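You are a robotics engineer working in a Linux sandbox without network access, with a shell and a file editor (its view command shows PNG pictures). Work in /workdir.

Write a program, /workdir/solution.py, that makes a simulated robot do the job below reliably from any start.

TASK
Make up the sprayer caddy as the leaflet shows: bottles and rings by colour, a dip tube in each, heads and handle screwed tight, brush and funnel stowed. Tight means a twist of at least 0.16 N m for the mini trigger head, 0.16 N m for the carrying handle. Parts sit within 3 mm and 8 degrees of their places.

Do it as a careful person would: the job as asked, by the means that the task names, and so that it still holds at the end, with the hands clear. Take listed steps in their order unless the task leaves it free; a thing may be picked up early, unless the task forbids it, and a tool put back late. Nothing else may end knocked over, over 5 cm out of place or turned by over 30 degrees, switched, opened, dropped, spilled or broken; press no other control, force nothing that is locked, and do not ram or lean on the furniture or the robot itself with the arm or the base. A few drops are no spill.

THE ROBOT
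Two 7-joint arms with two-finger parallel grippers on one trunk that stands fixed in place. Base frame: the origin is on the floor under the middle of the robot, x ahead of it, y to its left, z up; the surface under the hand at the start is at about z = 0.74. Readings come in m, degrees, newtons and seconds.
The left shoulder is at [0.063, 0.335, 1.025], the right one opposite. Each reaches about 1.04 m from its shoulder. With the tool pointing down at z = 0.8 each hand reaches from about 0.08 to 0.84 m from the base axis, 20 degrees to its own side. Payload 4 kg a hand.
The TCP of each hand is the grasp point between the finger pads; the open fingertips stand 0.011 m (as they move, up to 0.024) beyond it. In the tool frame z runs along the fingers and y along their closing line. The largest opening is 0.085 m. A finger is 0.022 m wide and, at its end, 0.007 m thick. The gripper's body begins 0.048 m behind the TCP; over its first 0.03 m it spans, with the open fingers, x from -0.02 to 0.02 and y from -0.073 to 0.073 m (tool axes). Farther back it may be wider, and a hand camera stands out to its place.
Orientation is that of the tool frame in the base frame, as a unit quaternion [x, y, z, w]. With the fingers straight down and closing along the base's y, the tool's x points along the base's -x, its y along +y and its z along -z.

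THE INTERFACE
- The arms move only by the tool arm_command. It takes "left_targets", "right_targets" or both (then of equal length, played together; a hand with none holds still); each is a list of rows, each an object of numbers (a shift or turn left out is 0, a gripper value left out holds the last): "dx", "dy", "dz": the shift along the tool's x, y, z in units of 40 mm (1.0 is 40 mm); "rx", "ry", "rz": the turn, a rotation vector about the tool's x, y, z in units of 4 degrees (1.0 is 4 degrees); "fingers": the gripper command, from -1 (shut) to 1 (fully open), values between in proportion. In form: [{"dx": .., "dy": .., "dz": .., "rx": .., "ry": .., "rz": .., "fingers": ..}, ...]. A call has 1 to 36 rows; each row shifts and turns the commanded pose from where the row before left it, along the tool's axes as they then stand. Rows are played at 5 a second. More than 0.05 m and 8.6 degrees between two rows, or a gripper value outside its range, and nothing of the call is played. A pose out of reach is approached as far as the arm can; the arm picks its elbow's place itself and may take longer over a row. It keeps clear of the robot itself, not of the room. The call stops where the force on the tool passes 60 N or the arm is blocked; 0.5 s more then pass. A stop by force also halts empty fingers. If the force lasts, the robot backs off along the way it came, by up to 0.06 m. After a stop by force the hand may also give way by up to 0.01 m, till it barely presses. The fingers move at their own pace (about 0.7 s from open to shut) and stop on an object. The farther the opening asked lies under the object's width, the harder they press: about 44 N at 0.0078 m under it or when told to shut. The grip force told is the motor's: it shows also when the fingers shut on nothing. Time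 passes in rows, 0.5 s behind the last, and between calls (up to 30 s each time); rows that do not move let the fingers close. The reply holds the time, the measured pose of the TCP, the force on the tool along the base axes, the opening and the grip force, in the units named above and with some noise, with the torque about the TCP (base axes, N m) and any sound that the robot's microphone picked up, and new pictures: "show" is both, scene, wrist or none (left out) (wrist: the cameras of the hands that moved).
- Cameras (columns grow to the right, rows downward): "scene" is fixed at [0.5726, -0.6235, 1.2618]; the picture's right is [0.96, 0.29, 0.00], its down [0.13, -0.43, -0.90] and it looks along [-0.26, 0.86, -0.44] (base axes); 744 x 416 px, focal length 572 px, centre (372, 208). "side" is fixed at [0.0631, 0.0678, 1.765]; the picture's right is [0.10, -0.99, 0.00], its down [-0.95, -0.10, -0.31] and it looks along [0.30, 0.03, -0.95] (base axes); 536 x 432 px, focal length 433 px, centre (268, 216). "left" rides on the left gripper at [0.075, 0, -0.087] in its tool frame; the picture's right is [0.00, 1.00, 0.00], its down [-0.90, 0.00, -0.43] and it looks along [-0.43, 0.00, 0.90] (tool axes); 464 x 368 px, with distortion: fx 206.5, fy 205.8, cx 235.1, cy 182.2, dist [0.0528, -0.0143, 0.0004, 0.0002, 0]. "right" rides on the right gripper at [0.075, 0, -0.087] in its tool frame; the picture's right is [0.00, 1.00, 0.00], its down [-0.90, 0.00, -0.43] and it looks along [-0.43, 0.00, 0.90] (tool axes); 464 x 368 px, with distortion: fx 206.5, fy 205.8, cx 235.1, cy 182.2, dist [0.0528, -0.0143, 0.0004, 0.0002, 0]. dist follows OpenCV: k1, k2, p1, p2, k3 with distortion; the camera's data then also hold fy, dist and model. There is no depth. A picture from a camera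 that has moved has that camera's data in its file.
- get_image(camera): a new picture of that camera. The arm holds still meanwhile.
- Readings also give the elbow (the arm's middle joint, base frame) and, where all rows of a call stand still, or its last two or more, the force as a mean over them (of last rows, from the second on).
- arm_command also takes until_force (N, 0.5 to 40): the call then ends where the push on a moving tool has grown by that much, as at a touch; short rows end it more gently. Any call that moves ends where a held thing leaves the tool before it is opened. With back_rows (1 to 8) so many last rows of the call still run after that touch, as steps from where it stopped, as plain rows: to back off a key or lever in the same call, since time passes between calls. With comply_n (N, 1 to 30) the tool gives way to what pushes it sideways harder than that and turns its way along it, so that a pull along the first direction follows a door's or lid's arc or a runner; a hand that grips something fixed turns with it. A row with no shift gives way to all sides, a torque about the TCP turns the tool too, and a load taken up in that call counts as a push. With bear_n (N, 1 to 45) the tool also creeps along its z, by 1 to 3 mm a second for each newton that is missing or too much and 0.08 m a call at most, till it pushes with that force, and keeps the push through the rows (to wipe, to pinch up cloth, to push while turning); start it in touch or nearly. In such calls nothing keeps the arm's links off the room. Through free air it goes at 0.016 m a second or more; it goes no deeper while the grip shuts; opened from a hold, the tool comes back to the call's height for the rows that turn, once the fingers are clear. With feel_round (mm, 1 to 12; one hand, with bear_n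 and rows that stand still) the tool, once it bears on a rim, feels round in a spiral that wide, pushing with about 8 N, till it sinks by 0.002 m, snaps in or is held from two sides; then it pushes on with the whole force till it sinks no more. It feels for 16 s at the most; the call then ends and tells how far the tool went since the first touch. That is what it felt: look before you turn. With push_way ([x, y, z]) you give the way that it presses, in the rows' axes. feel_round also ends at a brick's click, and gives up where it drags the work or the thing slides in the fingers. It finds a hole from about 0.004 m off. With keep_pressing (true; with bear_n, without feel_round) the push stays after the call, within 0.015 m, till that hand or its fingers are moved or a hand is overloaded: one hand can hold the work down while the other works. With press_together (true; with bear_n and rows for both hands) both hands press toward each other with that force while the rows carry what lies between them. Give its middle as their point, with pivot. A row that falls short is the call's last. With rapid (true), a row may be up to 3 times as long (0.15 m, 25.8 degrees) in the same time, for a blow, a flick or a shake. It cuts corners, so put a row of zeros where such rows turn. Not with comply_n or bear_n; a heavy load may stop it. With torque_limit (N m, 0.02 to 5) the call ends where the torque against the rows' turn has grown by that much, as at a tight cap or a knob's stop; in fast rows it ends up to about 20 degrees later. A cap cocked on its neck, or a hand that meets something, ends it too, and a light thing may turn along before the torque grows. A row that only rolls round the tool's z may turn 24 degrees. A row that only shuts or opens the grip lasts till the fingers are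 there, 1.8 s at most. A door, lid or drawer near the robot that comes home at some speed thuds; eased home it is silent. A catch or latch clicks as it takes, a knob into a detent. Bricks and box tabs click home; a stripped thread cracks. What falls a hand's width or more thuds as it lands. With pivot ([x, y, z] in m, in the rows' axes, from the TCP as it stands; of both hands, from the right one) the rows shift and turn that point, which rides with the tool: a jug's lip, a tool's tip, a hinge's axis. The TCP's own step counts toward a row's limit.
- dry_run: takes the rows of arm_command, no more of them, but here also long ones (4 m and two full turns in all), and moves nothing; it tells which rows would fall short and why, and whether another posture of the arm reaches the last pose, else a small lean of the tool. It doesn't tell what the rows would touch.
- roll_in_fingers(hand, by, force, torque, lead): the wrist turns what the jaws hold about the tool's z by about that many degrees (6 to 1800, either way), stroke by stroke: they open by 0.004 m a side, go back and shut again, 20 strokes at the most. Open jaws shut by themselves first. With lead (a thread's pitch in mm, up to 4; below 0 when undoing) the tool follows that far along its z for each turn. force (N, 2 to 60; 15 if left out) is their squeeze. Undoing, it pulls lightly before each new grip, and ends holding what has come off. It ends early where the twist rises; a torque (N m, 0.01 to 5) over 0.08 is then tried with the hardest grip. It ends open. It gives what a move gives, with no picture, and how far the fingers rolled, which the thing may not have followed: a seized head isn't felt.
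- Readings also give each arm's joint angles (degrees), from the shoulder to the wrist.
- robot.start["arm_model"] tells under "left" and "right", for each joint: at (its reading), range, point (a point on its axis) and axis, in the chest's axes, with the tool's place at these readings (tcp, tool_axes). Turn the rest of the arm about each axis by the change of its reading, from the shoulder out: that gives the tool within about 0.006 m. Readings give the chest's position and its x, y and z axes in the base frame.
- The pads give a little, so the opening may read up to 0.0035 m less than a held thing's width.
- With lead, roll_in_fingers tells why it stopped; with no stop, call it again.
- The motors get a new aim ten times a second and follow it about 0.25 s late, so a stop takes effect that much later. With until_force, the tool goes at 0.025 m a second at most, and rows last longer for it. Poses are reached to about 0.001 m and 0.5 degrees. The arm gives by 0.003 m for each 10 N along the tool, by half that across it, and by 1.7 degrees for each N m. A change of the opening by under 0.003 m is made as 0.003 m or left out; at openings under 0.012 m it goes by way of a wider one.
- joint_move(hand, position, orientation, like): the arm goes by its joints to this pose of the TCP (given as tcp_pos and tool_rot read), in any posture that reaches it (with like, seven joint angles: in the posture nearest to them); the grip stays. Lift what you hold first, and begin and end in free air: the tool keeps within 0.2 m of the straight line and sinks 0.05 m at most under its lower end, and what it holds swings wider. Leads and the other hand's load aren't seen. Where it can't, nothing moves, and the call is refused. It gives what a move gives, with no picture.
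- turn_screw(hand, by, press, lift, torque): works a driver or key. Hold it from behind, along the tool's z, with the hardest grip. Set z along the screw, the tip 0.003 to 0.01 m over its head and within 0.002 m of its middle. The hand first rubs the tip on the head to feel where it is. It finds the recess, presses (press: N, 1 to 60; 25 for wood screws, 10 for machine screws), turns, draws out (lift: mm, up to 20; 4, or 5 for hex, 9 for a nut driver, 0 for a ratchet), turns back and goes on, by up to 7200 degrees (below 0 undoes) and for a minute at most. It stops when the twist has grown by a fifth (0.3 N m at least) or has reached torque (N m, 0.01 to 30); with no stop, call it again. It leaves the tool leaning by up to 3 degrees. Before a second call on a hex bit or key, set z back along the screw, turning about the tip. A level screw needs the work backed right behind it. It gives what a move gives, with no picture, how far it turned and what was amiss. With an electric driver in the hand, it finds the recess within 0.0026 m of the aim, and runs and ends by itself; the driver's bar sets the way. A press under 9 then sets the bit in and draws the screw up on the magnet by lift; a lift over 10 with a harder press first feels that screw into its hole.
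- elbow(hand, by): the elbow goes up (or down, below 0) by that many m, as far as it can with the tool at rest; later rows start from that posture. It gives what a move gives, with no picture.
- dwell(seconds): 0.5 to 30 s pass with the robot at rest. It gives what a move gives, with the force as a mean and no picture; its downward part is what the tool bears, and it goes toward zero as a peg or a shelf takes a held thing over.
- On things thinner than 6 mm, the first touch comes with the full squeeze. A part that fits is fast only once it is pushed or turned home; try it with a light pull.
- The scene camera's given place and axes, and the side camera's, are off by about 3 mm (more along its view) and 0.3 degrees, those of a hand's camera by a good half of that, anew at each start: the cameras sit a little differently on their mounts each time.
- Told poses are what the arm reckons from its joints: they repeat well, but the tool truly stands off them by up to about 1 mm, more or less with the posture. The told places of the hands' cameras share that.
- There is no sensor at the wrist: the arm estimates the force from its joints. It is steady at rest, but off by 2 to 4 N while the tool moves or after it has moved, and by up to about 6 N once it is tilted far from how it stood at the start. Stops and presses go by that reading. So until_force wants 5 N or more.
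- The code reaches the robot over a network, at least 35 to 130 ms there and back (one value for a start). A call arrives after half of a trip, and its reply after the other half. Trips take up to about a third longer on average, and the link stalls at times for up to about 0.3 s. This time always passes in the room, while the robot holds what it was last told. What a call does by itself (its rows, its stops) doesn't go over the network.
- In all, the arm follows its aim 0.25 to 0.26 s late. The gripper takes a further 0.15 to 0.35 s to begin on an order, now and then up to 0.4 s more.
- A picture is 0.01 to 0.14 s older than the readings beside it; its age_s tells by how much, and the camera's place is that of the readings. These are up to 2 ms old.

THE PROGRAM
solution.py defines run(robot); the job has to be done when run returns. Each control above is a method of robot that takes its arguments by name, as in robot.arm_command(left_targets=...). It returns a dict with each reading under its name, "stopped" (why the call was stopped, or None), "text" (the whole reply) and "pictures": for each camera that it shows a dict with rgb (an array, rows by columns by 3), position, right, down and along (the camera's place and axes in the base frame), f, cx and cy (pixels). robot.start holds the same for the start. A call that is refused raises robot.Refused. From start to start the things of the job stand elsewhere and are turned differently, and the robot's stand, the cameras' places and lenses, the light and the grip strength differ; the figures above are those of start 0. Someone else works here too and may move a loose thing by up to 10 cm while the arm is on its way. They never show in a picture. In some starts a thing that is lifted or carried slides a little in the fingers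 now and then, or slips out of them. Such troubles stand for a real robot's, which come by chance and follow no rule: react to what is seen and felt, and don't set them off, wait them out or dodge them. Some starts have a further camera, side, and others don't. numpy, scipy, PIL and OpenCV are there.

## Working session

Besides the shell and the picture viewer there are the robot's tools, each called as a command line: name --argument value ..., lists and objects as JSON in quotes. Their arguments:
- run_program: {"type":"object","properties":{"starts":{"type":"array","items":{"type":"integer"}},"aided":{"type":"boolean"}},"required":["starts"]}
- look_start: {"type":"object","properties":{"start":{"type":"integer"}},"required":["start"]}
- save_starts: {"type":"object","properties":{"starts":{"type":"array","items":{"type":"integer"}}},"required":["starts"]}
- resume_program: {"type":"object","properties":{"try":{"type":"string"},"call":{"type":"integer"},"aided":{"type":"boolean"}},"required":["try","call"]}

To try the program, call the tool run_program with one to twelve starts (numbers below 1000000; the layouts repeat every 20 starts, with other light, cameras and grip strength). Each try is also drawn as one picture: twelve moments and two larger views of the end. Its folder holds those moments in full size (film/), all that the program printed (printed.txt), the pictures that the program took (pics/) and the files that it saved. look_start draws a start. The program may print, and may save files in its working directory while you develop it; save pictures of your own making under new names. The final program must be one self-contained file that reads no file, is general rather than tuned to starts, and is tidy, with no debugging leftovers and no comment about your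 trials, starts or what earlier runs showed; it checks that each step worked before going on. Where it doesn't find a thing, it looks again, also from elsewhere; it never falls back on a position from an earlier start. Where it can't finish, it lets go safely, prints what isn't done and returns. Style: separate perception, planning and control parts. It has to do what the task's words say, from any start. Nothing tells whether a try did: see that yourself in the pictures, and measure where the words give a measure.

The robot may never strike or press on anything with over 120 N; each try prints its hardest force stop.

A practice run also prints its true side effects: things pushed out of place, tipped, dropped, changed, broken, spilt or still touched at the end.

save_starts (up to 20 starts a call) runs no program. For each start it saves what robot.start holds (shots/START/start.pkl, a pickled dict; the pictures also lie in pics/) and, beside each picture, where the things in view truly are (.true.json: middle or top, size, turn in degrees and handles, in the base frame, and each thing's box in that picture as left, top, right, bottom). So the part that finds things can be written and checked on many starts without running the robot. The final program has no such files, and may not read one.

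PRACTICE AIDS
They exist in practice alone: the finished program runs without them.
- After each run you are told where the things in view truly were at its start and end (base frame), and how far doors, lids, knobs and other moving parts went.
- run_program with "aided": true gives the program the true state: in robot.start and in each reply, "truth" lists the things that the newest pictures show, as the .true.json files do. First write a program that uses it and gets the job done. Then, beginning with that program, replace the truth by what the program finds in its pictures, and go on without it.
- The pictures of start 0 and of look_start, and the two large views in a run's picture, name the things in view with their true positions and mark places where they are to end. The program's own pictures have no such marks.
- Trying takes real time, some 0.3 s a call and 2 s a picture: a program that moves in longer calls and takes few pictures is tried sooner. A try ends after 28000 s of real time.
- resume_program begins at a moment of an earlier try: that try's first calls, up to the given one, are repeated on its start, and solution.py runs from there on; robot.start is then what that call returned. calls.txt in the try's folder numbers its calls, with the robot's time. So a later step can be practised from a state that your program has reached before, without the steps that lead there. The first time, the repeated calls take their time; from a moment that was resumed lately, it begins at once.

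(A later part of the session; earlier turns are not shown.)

View /workdir/v/side.png

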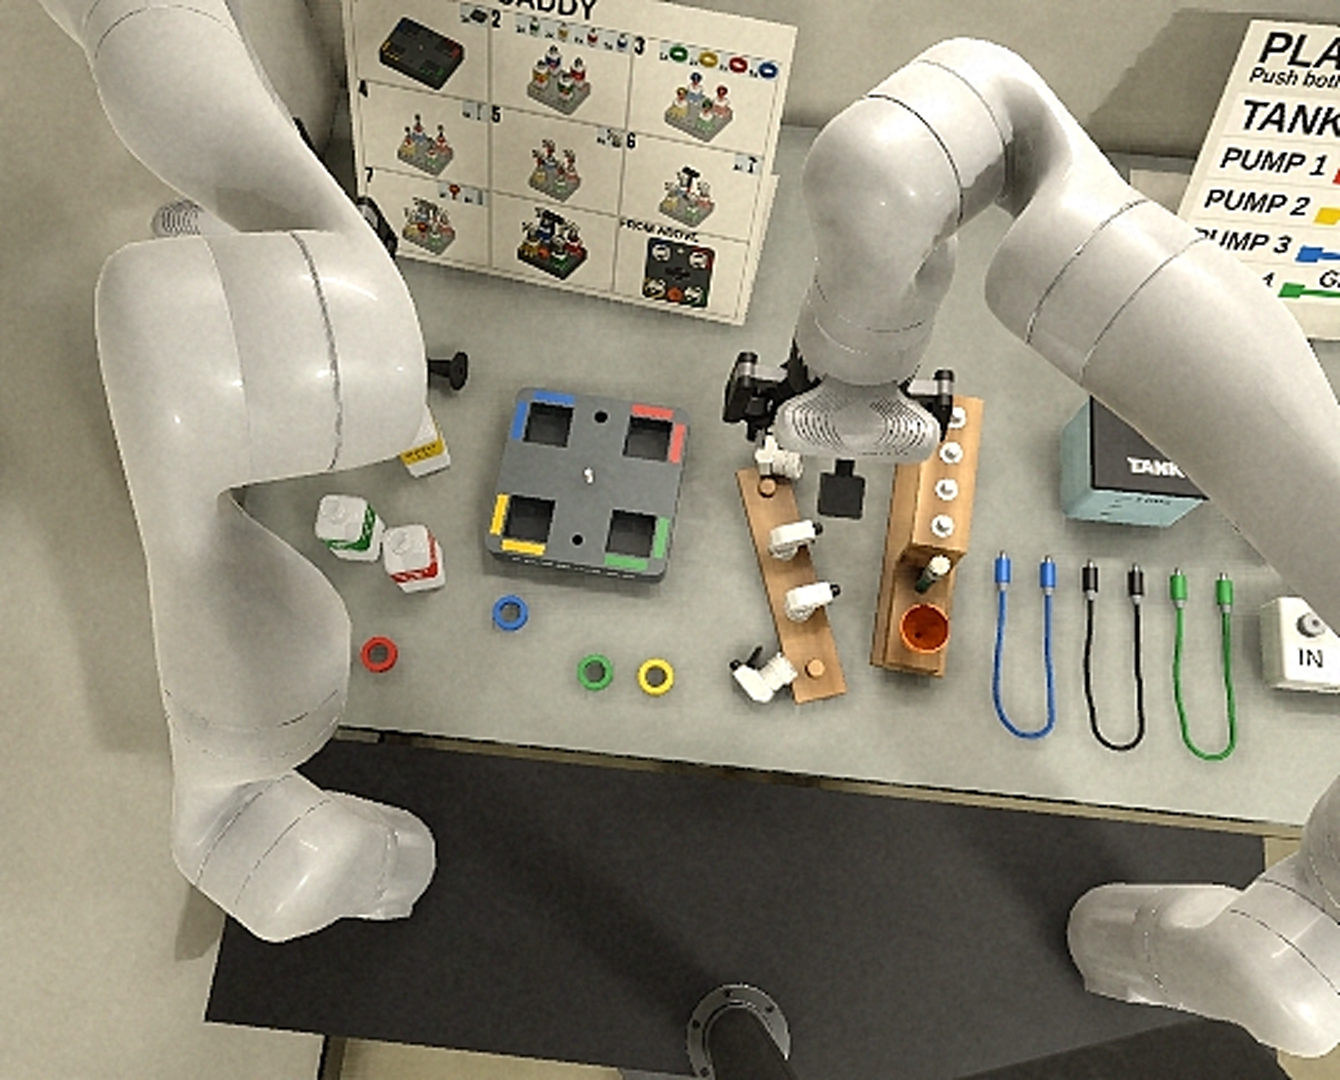

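View /workdir/v/scene.png

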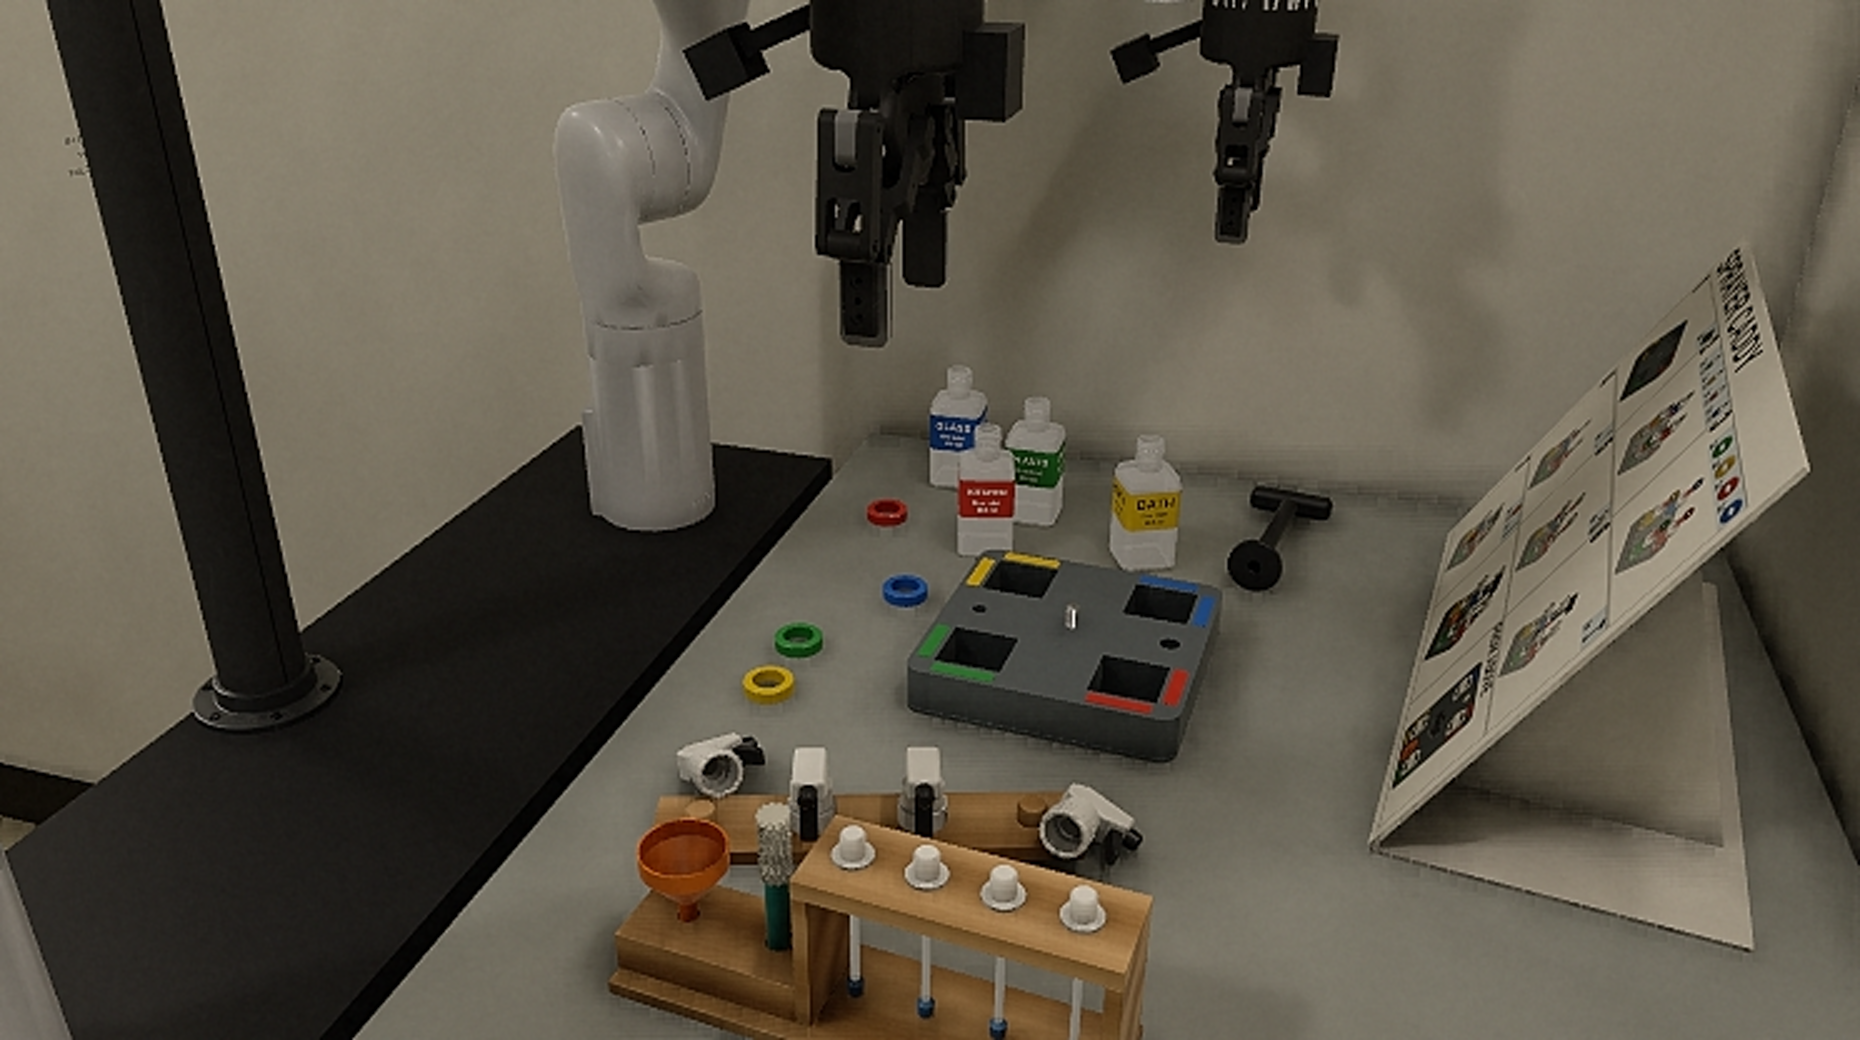

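```bash
cd /workdir; python3 -c "
import cv2, numpy as np
for k in range(5):
    ims=[cv2.imread(f'shots/{s}/pics/000_side.png') for s in range(4*k,4*k+4)]
    ims=[cv2.resize(i,None,fx=1.7,fy=1.7,interpolation=cv2.INTER_CUBIC) for i in ims]
    h=max(i.shape[0] for i in ims); w=max(i.shape[1] for i in ims)
    ims=[cv2.copyMakeBorder(i,0,h-i.shape[0],0,w-i.shape[1],0) for i in ims]
    for s,i in enumerate(ims): cv2.putText(i,str(4*k+s),(10,40),0,1.2,(0,0,255),2)
    cv2.imwrite(f'v/side_{k}.png',np.vstack([np.hstack(ims[:2]),np.hstack(ims[2:])]))
"
python3 -c "
import json,pickle
for s in range(20):
    st=pickle.load(open(f'shots/{s}/start.pkl','rb'))
    print('START',s, st['left_tcp_pos'], st['right_tcp_pos'], st['left_tool_rot'], st['right_tool_rot'], st['chest position'], {c:(p['rgb'].shape,p['f'],p['position'].round(2).tolist()) for c,p in st['pictures'].items() if c in('scene','side')})
    t=json.load(open(f'shots/{s}/pics/000_scene.true.json'))
    if s<6:
      for th in t['things']:
        print('   ',th['name'],th['centre'],th['size'],th['yaw'],th['tilt'],th['foot_top_z'], {k:v for k,v in th.items() if k not in ('name','centre','size','yaw','tilt','foot_top_z','box')} or '')
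"
```

```text
START 0 [0.4989, 0.3977, 1.0072] [0.3759, -0.0089, 1.0583] [0.004, 1.0, 0.002, 0.0] [-0.001, 1.0, 0.0, 0.0] [0.0002, 0.0002, 1.0248] {'scene': ((416, 744, 3), 571.5, [0.57, -0.62, 1.26]), 'side': ((432, 536, 3), 432.9, [0.06, 0.07, 1.76])}
    sprayer caddy [0.434, 0.188, 0.765] [0.176, 0.176, 0.05] -93.0 0 [0.74, 0.79] 
    blue square bottle [0.281, 0.458, 0.79] [0.042, 0.042, 0.101] 3.0 0 [0.74, 0.841] 
    blue neck ring [0.299, 0.25, 0.744] [0.033, 0.033, 0.009] 65.0 0 [0.74, 0.749] 
    dip tube [0.505, -0.152, 0.799] [0.02, 0.02, 0.098] 85.0 0 [0.75, 0.848] 
    red square bottle [0.335, 0.344, 0.79] [0.042, 0.042, 0.101] -74.0 0 [0.74, 0.841] 
    red neck ring [0.246, 0.369, 0.744] [0.033, 0.033, 0.009] 121.0 0 [0.74, 0.749] 
    dip tube [0.469, -0.149, 0.799] [0.02, 0.02, 0.098] 85.0 0 [0.75, 0.848] 
    yellow square bottle [0.456, 0.36, 0.79] [0.042, 0.042, 0.101] -153.0 0 [0.74, 0.841] 
    yellow neck ring [0.251, 0.103, 0.744] [0.033, 0.033, 0.009] 88.0 0 [0.74, 0.749] 
    dip tube [0.433, -0.146, 0.799] [0.02, 0.02, 0.098] 85.0 0 [0.75, 0.848] 
    green square bottle [0.358, 0.409, 0.79] [0.042, 0.042, 0.101] 90.0 0 [0.74, 0.841] 
    green neck ring [0.249, 0.161, 0.744] [0.033, 0.033, 0.009] 91.0 0 [0.74, 0.749] 
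    dip tube [0.397, -0.143, 0.799] [0.02, 0.02, 0.098] 85.0 0 [0.75, 0.848] 
    neck brush [0.357, -0.14, 0.798] [0.015, 0.015, 0.1] 85.0 0 [0.748, 0.848] 
    mini funnel [0.307, -0.136, 0.78] [0.044, 0.042, 0.064] 85.0 0 [0.748, 0.812] 
    mini trigger head [0.484, 0.002, 0.758] [0.05, 0.027, 0.046] 165.0 103 [0.732, 0.785] 
START 1 [0.4813, 0.4011, 1.0144] [0.4551, -0.0667, 1.0681] [0.0, 1.0, -0.001, 0.0] [0.0, 1.0, 0.0, 0.0] [-0.0001, 0.0001, 1.0247] {'scene': ((416, 744, 3), 540.5, [0.21, -0.54, 1.21]), 'side': ((432, 536, 3), 449.9, [0.87, -0.23, 1.51])}
    sprayer caddy [0.535, 0.205, 0.765] [0.176, 0.176, 0.05] -66.0 0 [0.74, 0.79] 
    blue square bottle [0.407, 0.527, 0.79] [0.042, 0.042, 0.101] -144.0 0 [0.74, 0.841] 
    blue neck ring [0.362, 0.214, 0.744] [0.033, 0.033, 0.009] 90.0 0 [0.74, 0.749] 
    dip tube [0.595, -0.113, 0.799] [0.02, 0.02, 0.098] 91.0 0 [0.75, 0.848] 
    red square bottle [0.412, 0.404, 0.79] [0.042, 0.042, 0.101] -36.0 0 [0.74, 0.841] 
    red neck ring [0.322, 0.347, 0.744] [0.033, 0.033, 0.009] 127.0 0 [0.74, 0.749] 
    dip tube [0.559, -0.113, 0.799] [0.02, 0.02, 0.098] 91.0 0 [0.75, 0.848] 
    yellow square bottle [0.551, 0.377, 0.79] [0.042, 0.042, 0.101] -96.0 0 [0.74, 0.841] 
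    yellow neck ring [0.379, 0.137, 0.744] [0.033, 0.033, 0.009] 1.0 0 [0.74, 0.749] 
    dip tube [0.523, -0.114, 0.799] [0.02, 0.02, 0.098] 91.0 0 [0.75, 0.848] 
    green square bottle [0.53, 0.461, 0.79] [0.042, 0.042, 0.101] 33.0 0 [0.74, 0.841] 
    green neck ring [0.34, 0.286, 0.744] [0.033, 0.033, 0.009] -32.0 0 [0.74, 0.749] 
    dip tube [0.487, -0.114, 0.799] [0.02, 0.02, 0.098] 91.0 0 [0.75, 0.848] 
    neck brush [0.447, -0.115, 0.798] [0.015, 0.015, 0.1] 91.0 0 [0.748, 0.848] 
    mini funnel [0.397, -0.115, 0.78] [0.044, 0.042, 0.064] 91.0 0 [0.748, 0.812] 
    mini trigger head [0.536, -0.004, 0.753] [0.05, 0.027, 0.046] -53.0 97 [0.735, 0.772] 
START 2 [0.5211, 0.2473, 1.0298] [0.4486, -0.1014, 1.0745] [-0.001, 1.0, -0.001, 0.0] [0.0, 1.0, 0.0, 0.0] [-0.0, -0.0001, 1.0249] {'scene': ((416, 744, 3), 541.7, [0.34, -0.64, 1.23]), 'side': ((432, 536, 3), 593.5, [0.44, -1.24, 1.73])}
    sprayer caddy [0.566, 0.142, 0.765] [0.176, 0.176, 0.05] -79.0 0 [0.74, 0.79] 
    blue square bottle [0.4, 0.456, 0.79] [0.042, 0.042, 0.101] 164.0 0 [0.74, 0.841] 
    blue neck ring [0.391, 0.126, 0.744] [0.033, 0.033, 0.009] -143.0 0 [0.74, 0.749] 
    dip tube [0.631, -0.158, 0.799] [0.02, 0.02, 0.098] 88.0 0 [0.75, 0.848] 
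    red square bottle [0.41, 0.189, 0.79] [0.042, 0.042, 0.101] 13.0 0 [0.74, 0.841] 
    red neck ring [0.368, 0.352, 0.744] [0.033, 0.033, 0.009] 9.0 0 [0.74, 0.749] 
    dip tube [0.595, -0.156, 0.799] [0.02, 0.02, 0.098] 88.0 0 [0.75, 0.848] 
    yellow square bottle [0.507, 0.294, 0.79] [0.042, 0.042, 0.101] -71.0 0 [0.74, 0.841] 
    yellow neck ring [0.34, 0.062, 0.744] [0.033, 0.033, 0.009] -150.0 0 [0.74, 0.749] 
    dip tube [0.559, -0.155, 0.799] [0.02, 0.02, 0.098] 88.0 0 [0.75, 0.848] 
    green square bottle [0.491, 0.405, 0.79] [0.042, 0.042, 0.101] 136.0 0 [0.74, 0.841] 
    green neck ring [0.34, 0.19, 0.744] [0.033, 0.033, 0.009] -21.0 0 [0.74, 0.749] 
    dip tube [0.523, -0.154, 0.799] [0.02, 0.02, 0.098] 88.0 0 [0.75, 0.848] 
    neck brush [0.483, -0.153, 0.798] [0.015, 0.015, 0.1] 88.0 0 [0.748, 0.848] 
    mini funnel [0.395, -0.143, 0.772] [0.044, 0.042, 0.064] -2.0 0 [0.74, 0.804] 
    mini trigger head [0.62, -0.037, 0.761] [0.05, 0.027, 0.046] -113.0 90 [0.745, 0.777] 
START 3 [0.5378, 0.3152, 1.0052] [0.3741, -0.0424, 1.0927] [-0.001, 1.0, 0.0, 0.0] [0.0, 1.0, 0.0, 0.0] [0.0, 0.0, 1.0248] {'scene': ((416, 744, 3), 571.5, [0.62, -0.99, 1.3]), 'side': ((432, 536, 3), 593.5, [-0.58, -1.32, 2.05])}
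    sprayer caddy [0.525, 0.15, 0.765] [0.176, 0.176, 0.05] -90.0 0 [0.74, 0.79] 
    blue square bottle [0.379, 0.448, 0.79] [0.042, 0.042, 0.101] -163.0 0 [0.74, 0.841] 
    blue neck ring [0.334, 0.164, 0.744] [0.033, 0.033, 0.009] -132.0 0 [0.74, 0.749] 
    dip tube [0.597, -0.115, 0.799] [0.02, 0.02, 0.098] 93.0 0 [0.75, 0.848] 
    red square bottle [0.432, 0.345, 0.79] [0.042, 0.042, 0.101] -41.0 0 [0.74, 0.841] 
    red neck ring [0.364, 0.309, 0.744] [0.033, 0.033, 0.009] -98.0 0 [0.74, 0.749] 
    dip tube [0.561, -0.117, 0.799] [0.02, 0.02, 0.098] 93.0 0 [0.75, 0.848] 
    yellow square bottle [0.577, 0.319, 0.79] [0.042, 0.042, 0.101] 59.0 0 [0.74, 0.841] 
    yellow neck ring [0.319, 0.101, 0.744] [0.033, 0.033, 0.009] 50.0 0 [0.74, 0.749] 
    dip tube [0.525, -0.118, 0.799] [0.02, 0.02, 0.098] 93.0 0 [0.75, 0.848] 
    green square bottle [0.527, 0.403, 0.79] [0.042, 0.042, 0.101] 39.0 0 [0.74, 0.841] 
    green neck ring [0.421, 0.277, 0.744] [0.033, 0.033, 0.009] -74.0 0 [0.74, 0.749] 
    dip tube [0.489, -0.12, 0.799] [0.02, 0.02, 0.098] 93.0 0 [0.75, 0.848] 
    neck brush [0.449, -0.122, 0.798] [0.015, 0.015, 0.1] 93.0 0 [0.748, 0.848] 
    mini funnel [0.368, -0.1, 0.774] [0.044, 0.042, 0.064] 167.0 53 [0.733, 0.815] 
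    mini trigger head [0.65, -0.02, 0.752] [0.05, 0.027, 0.046] 47.0 98 [0.735, 0.769] 
START 4 [0.4652, 0.2815, 1.0968] [0.4514, -0.087, 1.0928] [-0.001, 1.0, 0.0, 0.001] [-0.001, 1.0, 0.0, 0.0] [0.0002, -0.0001, 1.0249] {'scene': ((416, 744, 3), 571.5, [0.23, -0.6, 1.19]), 'side': ((432, 536, 3), 505.2, [0.75, -0.39, 1.47])}
    sprayer caddy [0.552, 0.173, 0.765] [0.176, 0.176, 0.05] 89.0 0 [0.74, 0.79] 
    blue square bottle [0.425, 0.491, 0.79] [0.042, 0.042, 0.101] -106.0 0 [0.74, 0.841] 
    blue neck ring [0.316, 0.135, 0.744] [0.033, 0.033, 0.009] -168.0 0 [0.74, 0.749] 
    dip tube [0.66, -0.09, 0.799] [0.02, 0.02, 0.098] 93.0 0 [0.75, 0.848] 
    red square bottle [0.357, 0.236, 0.79] [0.042, 0.042, 0.101] -179.0 0 [0.74, 0.841] 
    red neck ring [0.331, 0.348, 0.744] [0.033, 0.033, 0.009] -17.0 0 [0.74, 0.749] 
    dip tube [0.624, -0.092, 0.799] [0.02, 0.02, 0.098] 93.0 0 [0.75, 0.848] 
    yellow square bottle [0.551, 0.315, 0.79] [0.042, 0.042, 0.101] -62.0 0 [0.74, 0.841] 
    yellow neck ring [0.418, 0.087, 0.744] [0.033, 0.033, 0.009] -91.0 0 [0.74, 0.749] 
    dip tube [0.588, -0.094, 0.799] [0.02, 0.02, 0.098] 93.0 0 [0.75, 0.848] 
    green square bottle [0.435, 0.305, 0.79] [0.042, 0.042, 0.101] 164.0 0 [0.74, 0.841] 
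    green neck ring [0.399, 0.395, 0.744] [0.033, 0.033, 0.009] 67.0 0 [0.74, 0.749] 
    dip tube [0.552, -0.096, 0.799] [0.02, 0.02, 0.098] 93.0 0 [0.75, 0.848] 
    neck brush [0.512, -0.099, 0.798] [0.015, 0.015, 0.1] 93.0 0 [0.748, 0.848] 
    mini funnel [0.462, -0.102, 0.78] [0.044, 0.042, 0.064] 93.0 0 [0.748, 0.812] 
    mini trigger head [0.649, 0.021, 0.752] [0.05, 0.027, 0.046] 86.0 98 [0.735, 0.769] 
START 5 [0.4603, 0.2886, 1.0672] [0.4415, -0.1291, 1.0414] [-0.001, 1.0, 0.0, 0.0] [0.0, 1.0, 0.001, 0.0] [0.0, -0.0, 1.0247] {'scene': ((416, 744, 3), 499.3, [0.42, -0.69, 1.24]), 'side': ((432, 536, 3), 593.5, [0.14, -1.18, 1.84])}
    sprayer caddy [0.538, 0.087, 0.765] [0.176, 0.176, 0.05] -91.0 0 [0.74, 0.79] 
    blue square bottle [0.454, 0.432, 0.79] [0.042, 0.042, 0.101] 125.0 0 [0.74, 0.841] 
    blue neck ring [0.41, 0.159, 0.744] [0.033, 0.033, 0.009] 76.0 0 [0.74, 0.749] 
    dip tube [0.61, -0.195, 0.799] [0.02, 0.02, 0.098] 90.0 0 [0.75, 0.848] 
    red square bottle [0.433, 0.268, 0.79] [0.042, 0.042, 0.101] -62.0 0 [0.74, 0.841] 
    red neck ring [0.483, 0.335, 0.744] [0.033, 0.033, 0.009] 93.0 0 [0.74, 0.749] 
    dip tube [0.574, -0.195, 0.799] [0.02, 0.02, 0.098] 90.0 0 [0.75, 0.848] 
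    yellow square bottle [0.51, 0.224, 0.79] [0.042, 0.042, 0.101] -113.0 0 [0.74, 0.841] 
    yellow neck ring [0.393, 0.078, 0.744] [0.033, 0.033, 0.009] 62.0 0 [0.74, 0.749] 
    dip tube [0.538, -0.195, 0.799] [0.02, 0.02, 0.098] 90.0 0 [0.75, 0.848] 
    green square bottle [0.534, 0.404, 0.79] [0.042, 0.042, 0.101] -50.0 0 [0.74, 0.841] 
    green neck ring [0.337, 0.228, 0.744] [0.033, 0.033, 0.009] 165.0 0 [0.74, 0.749] 
    dip tube [0.502, -0.195, 0.799] [0.02, 0.02, 0.098] 90.0 0 [0.75, 0.848] 
    neck brush [0.462, -0.195, 0.798] [0.015, 0.015, 0.1] 90.0 0 [0.748, 0.848] 
    mini funnel [0.358, -0.232, 0.772] [0.044, 0.042, 0.064] 94.0 0 [0.74, 0.804] 
    mini trigger head [0.63, -0.101, 0.752] [0.05, 0.027, 0.046] -171.0 84 [0.729, 0.775] 
START 6 [0.4807, 0.2542, 1.0727] [0.4515, -0.0873, 1.045] [0.0, 1.0, 0.0, 0.001] [-0.001, 1.0, 0.001, 0.001] [0.0, -0.0, 1.0248] {'scene': ((416, 744, 3), 570.1, [0.17, -0.67, 1.26]), 'side': ((432, 536, 3), 593.5, [0.26, -1.21, 1.85])}
START 7 [0.5222, 0.3478, 1.0694] [0.4337, -0.1513, 1.0898] [0.0, 1.0, 0.001, 0.0] [-0.001, 1.0, 0.0, 0.0] [0.0001, -0.0002, 1.0248] {'scene': ((416, 744, 3), 571.5, [0.31, -0.72, 1.15]), 'side': ((432, 536, 3), 593.5, [0.13, -1.2, 1.84])}
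START 8 [0.4955, 0.2228, 1.035] [0.4388, -0.1374, 1.0862] [0.0, 1.0, 0.0, 0.0] [0.0, 1.0, 0.0, 0.0] [-0.0, 0.0001, 1.0248] {'scene': ((416, 744, 3), 543.4, [0.21, -0.64, 1.27]), 'side': ((432, 536, 3), 448.2, [0.74, -0.42, 1.51])}
START 9 [0.4986, 0.2162, 1.0326] [0.4982, -0.218, 1.0265] [0.0, 1.0, 0.0, 0.0] [0.0, 1.0, 0.0, 0.001] [-0.0001, -0.0001, 1.0247] {'scene': ((416, 744, 3), 571.5, [0.03, -0.68, 1.06]), 'side': ((432, 536, 3), 564.1, [-0.01, -0.35, 1.57])}
START 10 [0.4639, 0.2834, 1.07] [0.4328, -0.1555, 1.0847] [-0.001, 1.0, 0.0, 0.0] [0.0, 1.0, 0.0, 0.0] [-0.0, -0.0001, 1.0246] {'scene': ((416, 744, 3), 571.5, [-0.25, -0.31, 1.09]), 'side': ((432, 536, 3), 593.5, [0.74, -0.8, 1.63])}
START 11 [0.4626, 0.2859, 1.0529] [0.4411, -0.1322, 1.0417] [0.0, 1.0, 0.001, 0.0] [0.001, 1.0, 0.001, 0.001] [-0.0, 0.0, 1.0248] {'scene': ((416, 744, 3), 512.4, [0.35, -0.68, 1.23]), 'side': ((432, 536, 3), 457.8, [0.83, -0.41, 1.49])}
START 12 [0.4905, 0.2332, 1.0669] [0.4332, -0.1545, 1.0609] [0.001, 1.0, -0.001, 0.001] [0.001, 1.0, 0.0, 0.0] [0.0001, 0.0001, 1.025] {'scene': ((416, 744, 3), 571.5, [0.23, -0.74, 1.11]), 'side': ((432, 536, 3), 523.8, [0.03, -0.37, 1.57])}
START 13 [0.4815, 0.2519, 1.0748] [0.4967, -0.2213, 1.0469] [-0.001, 1.0, 0.0, 0.001] [0.0, 1.0, 0.001, 0.001] [0.0001, 0.0, 1.0247] {'scene': ((416, 744, 3), 571.5, [0.33, -0.75, 1.06]), 'side': ((432, 536, 3), 546.4, [0.05, -0.43, 1.49])}
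START 14 [0.4877, 0.2387, 1.0119] [0.4435, -0.1205, 1.0821] [0.0, 1.0, -0.002, 0.0] [0.0, 1.0, 0.0, -0.002] [-0.0001, 0.0, 1.0249] {'scene': ((416, 744, 3), 571.5, [0.32, -0.72, 1.16]), 'side': ((432, 536, 3), 447.3, [0.84, -0.39, 1.53])}
START 15 [0.4713, 0.2705, 1.0317] [0.4291, -0.165, 1.0933] [-0.001, 1.0, 0.0, 0.0] [-0.001, 1.0, 0.0, 0.0] [0.0, 0.0002, 1.0247] {'scene': ((416, 744, 3), 571.5, [0.04, -1.04, 1.24]), 'side': ((432, 536, 3), 495.8, [0.67, -0.54, 1.48])}
START 16 [0.5446, 0.4225, 0.9991] [0.4574, -0.0497, 0.9933] [0.0, 1.0, 0.0, 0.0] [0.0, 1.0, 0.0, 0.0] [-0.0002, -0.0, 1.0249] {'scene': ((416, 744, 3), 571.5, [0.19, -0.57, 1.2]), 'side': ((432, 536, 3), 432.5, [0.87, -0.2, 1.61])}
START 17 [0.5045, 0.202, 1.0438] [0.5079, -0.194, 1.003] [0.0, 1.0, 0.0, 0.0] [0.0, 1.0, 0.0, 0.0] [0.0, 0.0001, 1.0249] {'scene': ((416, 744, 3), 571.5, [0.3, -0.78, 1.07]), 'side': ((432, 536, 3), 593.5, [0.87, -1.1, 2.02])}
START 18 [0.4925, 0.2304, 1.0378] [0.4501, -0.0983, 1.0627] [0.0, 1.0, 0.0, 0.0] [0.001, 1.0, 0.001, 0.0] [-0.0, -0.0, 1.0249] {'scene': ((416, 744, 3), 571.5, [0.33, -0.73, 1.19]), 'side': ((432, 536, 3), 467.4, [0.71, -0.4, 1.56])}
START 19 [0.4885, 0.3932, 1.0795] [0.4527, -0.0814, 1.0254] [0.0, 1.0, 0.0, 0.0] [0.0, 1.0, 0.0, 0.0] [-0.0, 0.0, 1.0245] {'scene': ((416, 744, 3), 571.5, [0.3, -0.68, 1.1]), 'side': ((432, 536, 3), 504.2, [0.84, -0.46, 1.39])}
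```

View /workdir/v/side_0.png

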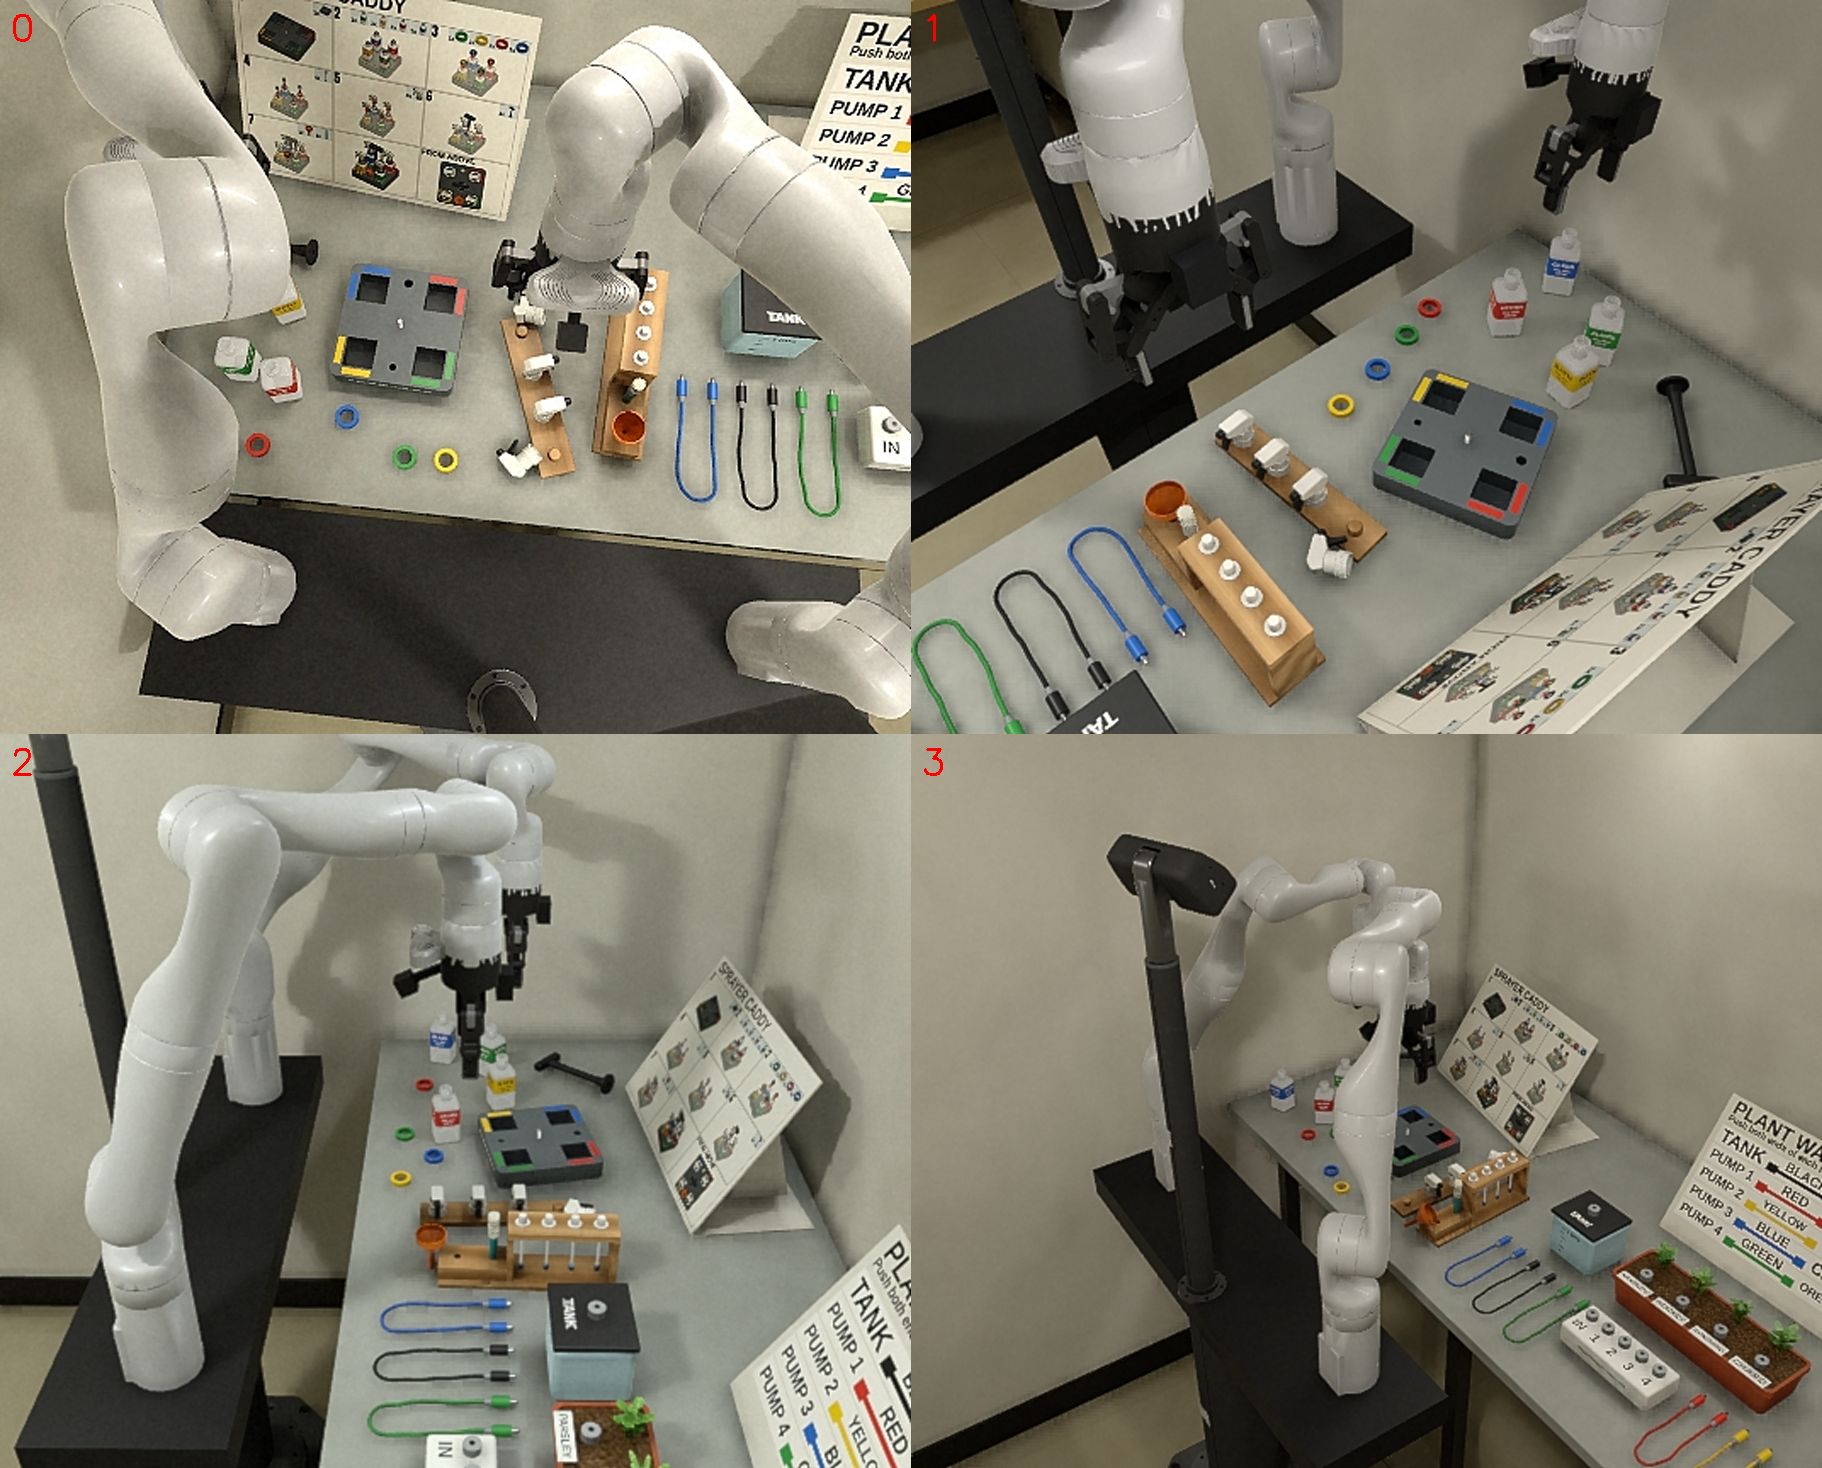

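```bash
cd /workdir; python3 -c "
import cv2, numpy as np, pickle, json
def rect(p, x0=0.2,x1=0.8,y0=-0.3,y1=0.62,z=0.76,res=0.001):
    ys=np.arange(y1,y0,-res); xs=np.arange(x1,x0,-res)
    Y,X=np.meshgrid(ys,xs)
    P=np.stack([X,Y,np.full_like(X,z)],-1)-p['position']
    u=P@p['right']/(P@p['along'])*p['f']+p['cx']; v=P@p['down']/(P@p['along'])*p['f']+p['cy']
    return u,v
for k in range(4):
  ims=[]
  for s in range(4+4*k,8+4*k):
    st=pickle.load(open(f'shots/{s}/start.pkl','rb'))
    row=[]
    for c in ['scene','side']:
        p=st['pictures'][c]
        u,v=rect(p)
        h,w=p['rgb'].shape[:2]
        a,b,cc,d=[int(x) for x in (max(0,u.min()),min(w,u.max()),max(0,v.min()-20),min(h,v.max()))]
        im=p['rgb'][cc:d,a:b,::-1]
        sc=min(900/im.shape[1],480/im.shape[0])
        im=cv2.resize(im,None,fx=sc,fy=sc,interpolation=cv2.INTER_CUBIC)
        im=cv2.copyMakeBorder(im,0,482-im.shape[0],0,902-im.shape[1],0)
        cv2.putText(im,str(s),(10,40),0,1.2,(0,0,255),2)
        row.append(im)
    ims.append(np.hstack(row))
  cv2.imwrite(f'v/lay_{k}.png',np.vstack(ims))
"
python3 -c "
import json,pickle
for s in range(20):
    names={}
    for c in ['scene','side','left','right']:
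        t=json.load(open(f'shots/{s}/pics/000_{c}.true.json'))
        for th in t['things']:
            names[(th['name'],tuple(th['centre']))]=th
    print(s,len(names),[ (th['name'][:12],th['centre'],th['yaw'],th['tilt']) for th in names.values() if th['name'] in ('sprayer caddy','mini funnel','neck brush') or 'handle' in th['name'] or 'head' in th['name'] or (th['tilt']>3)])
"
```

```text
0 16 [('sprayer cadd', [0.434, 0.188, 0.765], -93.0, 0), ('neck brush', [0.357, -0.14, 0.798], 85.0, 0), ('mini funnel', [0.307, -0.136, 0.78], 85.0, 0), ('mini trigger', [0.484, 0.002, 0.758], 165.0, 103)]
1 16 [('sprayer cadd', [0.535, 0.205, 0.765], -66.0, 0), ('neck brush', [0.447, -0.115, 0.798], 91.0, 0), ('mini funnel', [0.397, -0.115, 0.78], 91.0, 0), ('mini trigger', [0.536, -0.004, 0.753], -53.0, 97)]
2 16 [('sprayer cadd', [0.566, 0.142, 0.765], -79.0, 0), ('neck brush', [0.483, -0.153, 0.798], 88.0, 0), ('mini funnel', [0.395, -0.143, 0.772], -2.0, 0), ('mini trigger', [0.62, -0.037, 0.761], -113.0, 90)]
3 16 [('sprayer cadd', [0.525, 0.15, 0.765], -90.0, 0), ('neck brush', [0.449, -0.122, 0.798], 93.0, 0), ('mini funnel', [0.368, -0.1, 0.774], 167.0, 53), ('mini trigger', [0.65, -0.02, 0.752], 47.0, 98)]
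4 16 [('sprayer cadd', [0.552, 0.173, 0.765], 89.0, 0), ('neck brush', [0.512, -0.099, 0.798], 93.0, 0), ('mini funnel', [0.462, -0.102, 0.78], 93.0, 0), ('mini trigger', [0.649, 0.021, 0.752], 86.0, 98)]
5 16 [('sprayer cadd', [0.538, 0.087, 0.765], -91.0, 0), ('neck brush', [0.462, -0.195, 0.798], 90.0, 0), ('mini funnel', [0.358, -0.232, 0.772], 94.0, 0), ('mini trigger', [0.63, -0.101, 0.752], -171.0, 84)]
6 16 [('sprayer cadd', [0.475, 0.1, 0.765], -90.0, 0), ('neck brush', [0.422, -0.2, 0.798], 89.0, 0), ('mini funnel', [0.357, -0.154, 0.772], 11.0, 0), ('mini trigger', [0.502, -0.031, 0.756], 161.0, 110)]
7 16 [('sprayer cadd', [0.565, 0.143, 0.765], -110.0, 0), ('neck brush', [0.436, -0.207, 0.798], 89.0, 0), ('mini funnel', [0.389, -0.163, 0.772], -103.0, 0), ('mini trigger', [0.63, -0.028, 0.756], 180.0, 110)]
8 16 [('sprayer cadd', [0.551, 0.098, 0.765], -149.0, 0), ('neck brush', [0.462, -0.195, 0.798], 90.0, 0), ('mini funnel', [0.412, -0.195, 0.78], 90.0, 0), ('mini trigger', [0.666, -0.078, 0.752], -114.0, 98)]
9 16 [('sprayer cadd', [0.475, 0.1, 0.765], -90.0, 0), ('neck brush', [0.409, -0.213, 0.798], 91.0, 0), ('mini funnel', [0.32, -0.186, 0.772], -24.0, 0), ('mini trigger', [0.576, -0.04, 0.752], 115.0, 98)]
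10 16 [('sprayer cadd', [0.575, 0.1, 0.765], -90.0, 0), ('neck brush', [0.454, -0.187, 0.798], 90.0, 0), ('mini funnel', [0.404, -0.186, 0.78], 90.0, 0), ('mini trigger', [0.638, -0.091, 0.764], -28.0, 123)]
11 16 [('sprayer cadd', [0.568, 0.109, 0.765], -89.0, 0), ('neck brush', [0.474, -0.182, 0.798], 86.0, 0), ('mini funnel', [0.403, -0.217, 0.772], 4.0, 0), ('mini trigger', [0.663, -0.046, 0.752], -89.0, 84)]
12 16 [('sprayer cadd', [0.502, 0.089, 0.765], -96.0, 0), ('neck brush', [0.361, -0.209, 0.798], 93.0, 0), ('mini funnel', [0.311, -0.212, 0.78], 93.0, 0), ('mini trigger', [0.579, -0.046, 0.752], 77.0, 98)]
13 16 [('sprayer cadd', [0.533, 0.06, 0.765], 92.0, 0), ('neck brush', [0.412, -0.195, 0.798], 90.0, 0), ('mini funnel', [0.362, -0.195, 0.78], 90.0, 0), ('mini trigger', [0.632, -0.151, 0.752], 175.0, 98)]
14 16 [('sprayer cadd', [0.552, 0.109, 0.765], -85.0, 0), ('neck brush', [0.423, -0.212, 0.798], 89.0, 0), ('mini funnel', [0.384, -0.151, 0.772], -152.0, 0), ('mini trigger', [0.676, -0.067, 0.752], -77.0, 98)]
15 16 [('sprayer cadd', [0.475, 0.1, 0.765], -90.0, 0), ('neck brush', [0.478, -0.209, 0.798], 89.0, 0), ('mini funnel', [0.428, -0.209, 0.78], 89.0, 0), ('mini trigger', [0.595, -0.065, 0.752], -170.0, 98)]
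16 16 [('sprayer cadd', [0.564, 0.218, 0.765], -74.0, 0), ('neck brush', [0.505, -0.098, 0.798], 89.0, 0), ('mini funnel', [0.455, -0.097, 0.78], 89.0, 0), ('mini trigger', [0.656, 0.024, 0.752], -62.0, 98)]
17 16 [('sprayer cadd', [0.593, 0.102, 0.765], -93.0, 0), ('neck brush', [0.512, -0.185, 0.798], 87.0, 0), ('mini funnel', [0.462, -0.182, 0.78], 87.0, 0), ('mini trigger', [0.712, -0.099, 0.752], -96.0, 98)]
18 16 [('sprayer cadd', [0.516, 0.123, 0.765], -87.0, 0), ('neck brush', [0.414, -0.203, 0.798], 93.0, 0), ('mini funnel', [0.364, -0.206, 0.78], 93.0, 0), ('mini trigger', [0.647, -0.114, 0.752], -29.0, 98)]
19 16 [('sprayer cadd', [0.518, 0.192, 0.765], -89.0, 0), ('neck brush', [0.486, -0.088, 0.798], 94.0, 0), ('mini funnel', [0.405, -0.055, 0.753], -88.0, 72), ('mini trigger', [0.67, 0.034, 0.752], -82.0, 98)]
```

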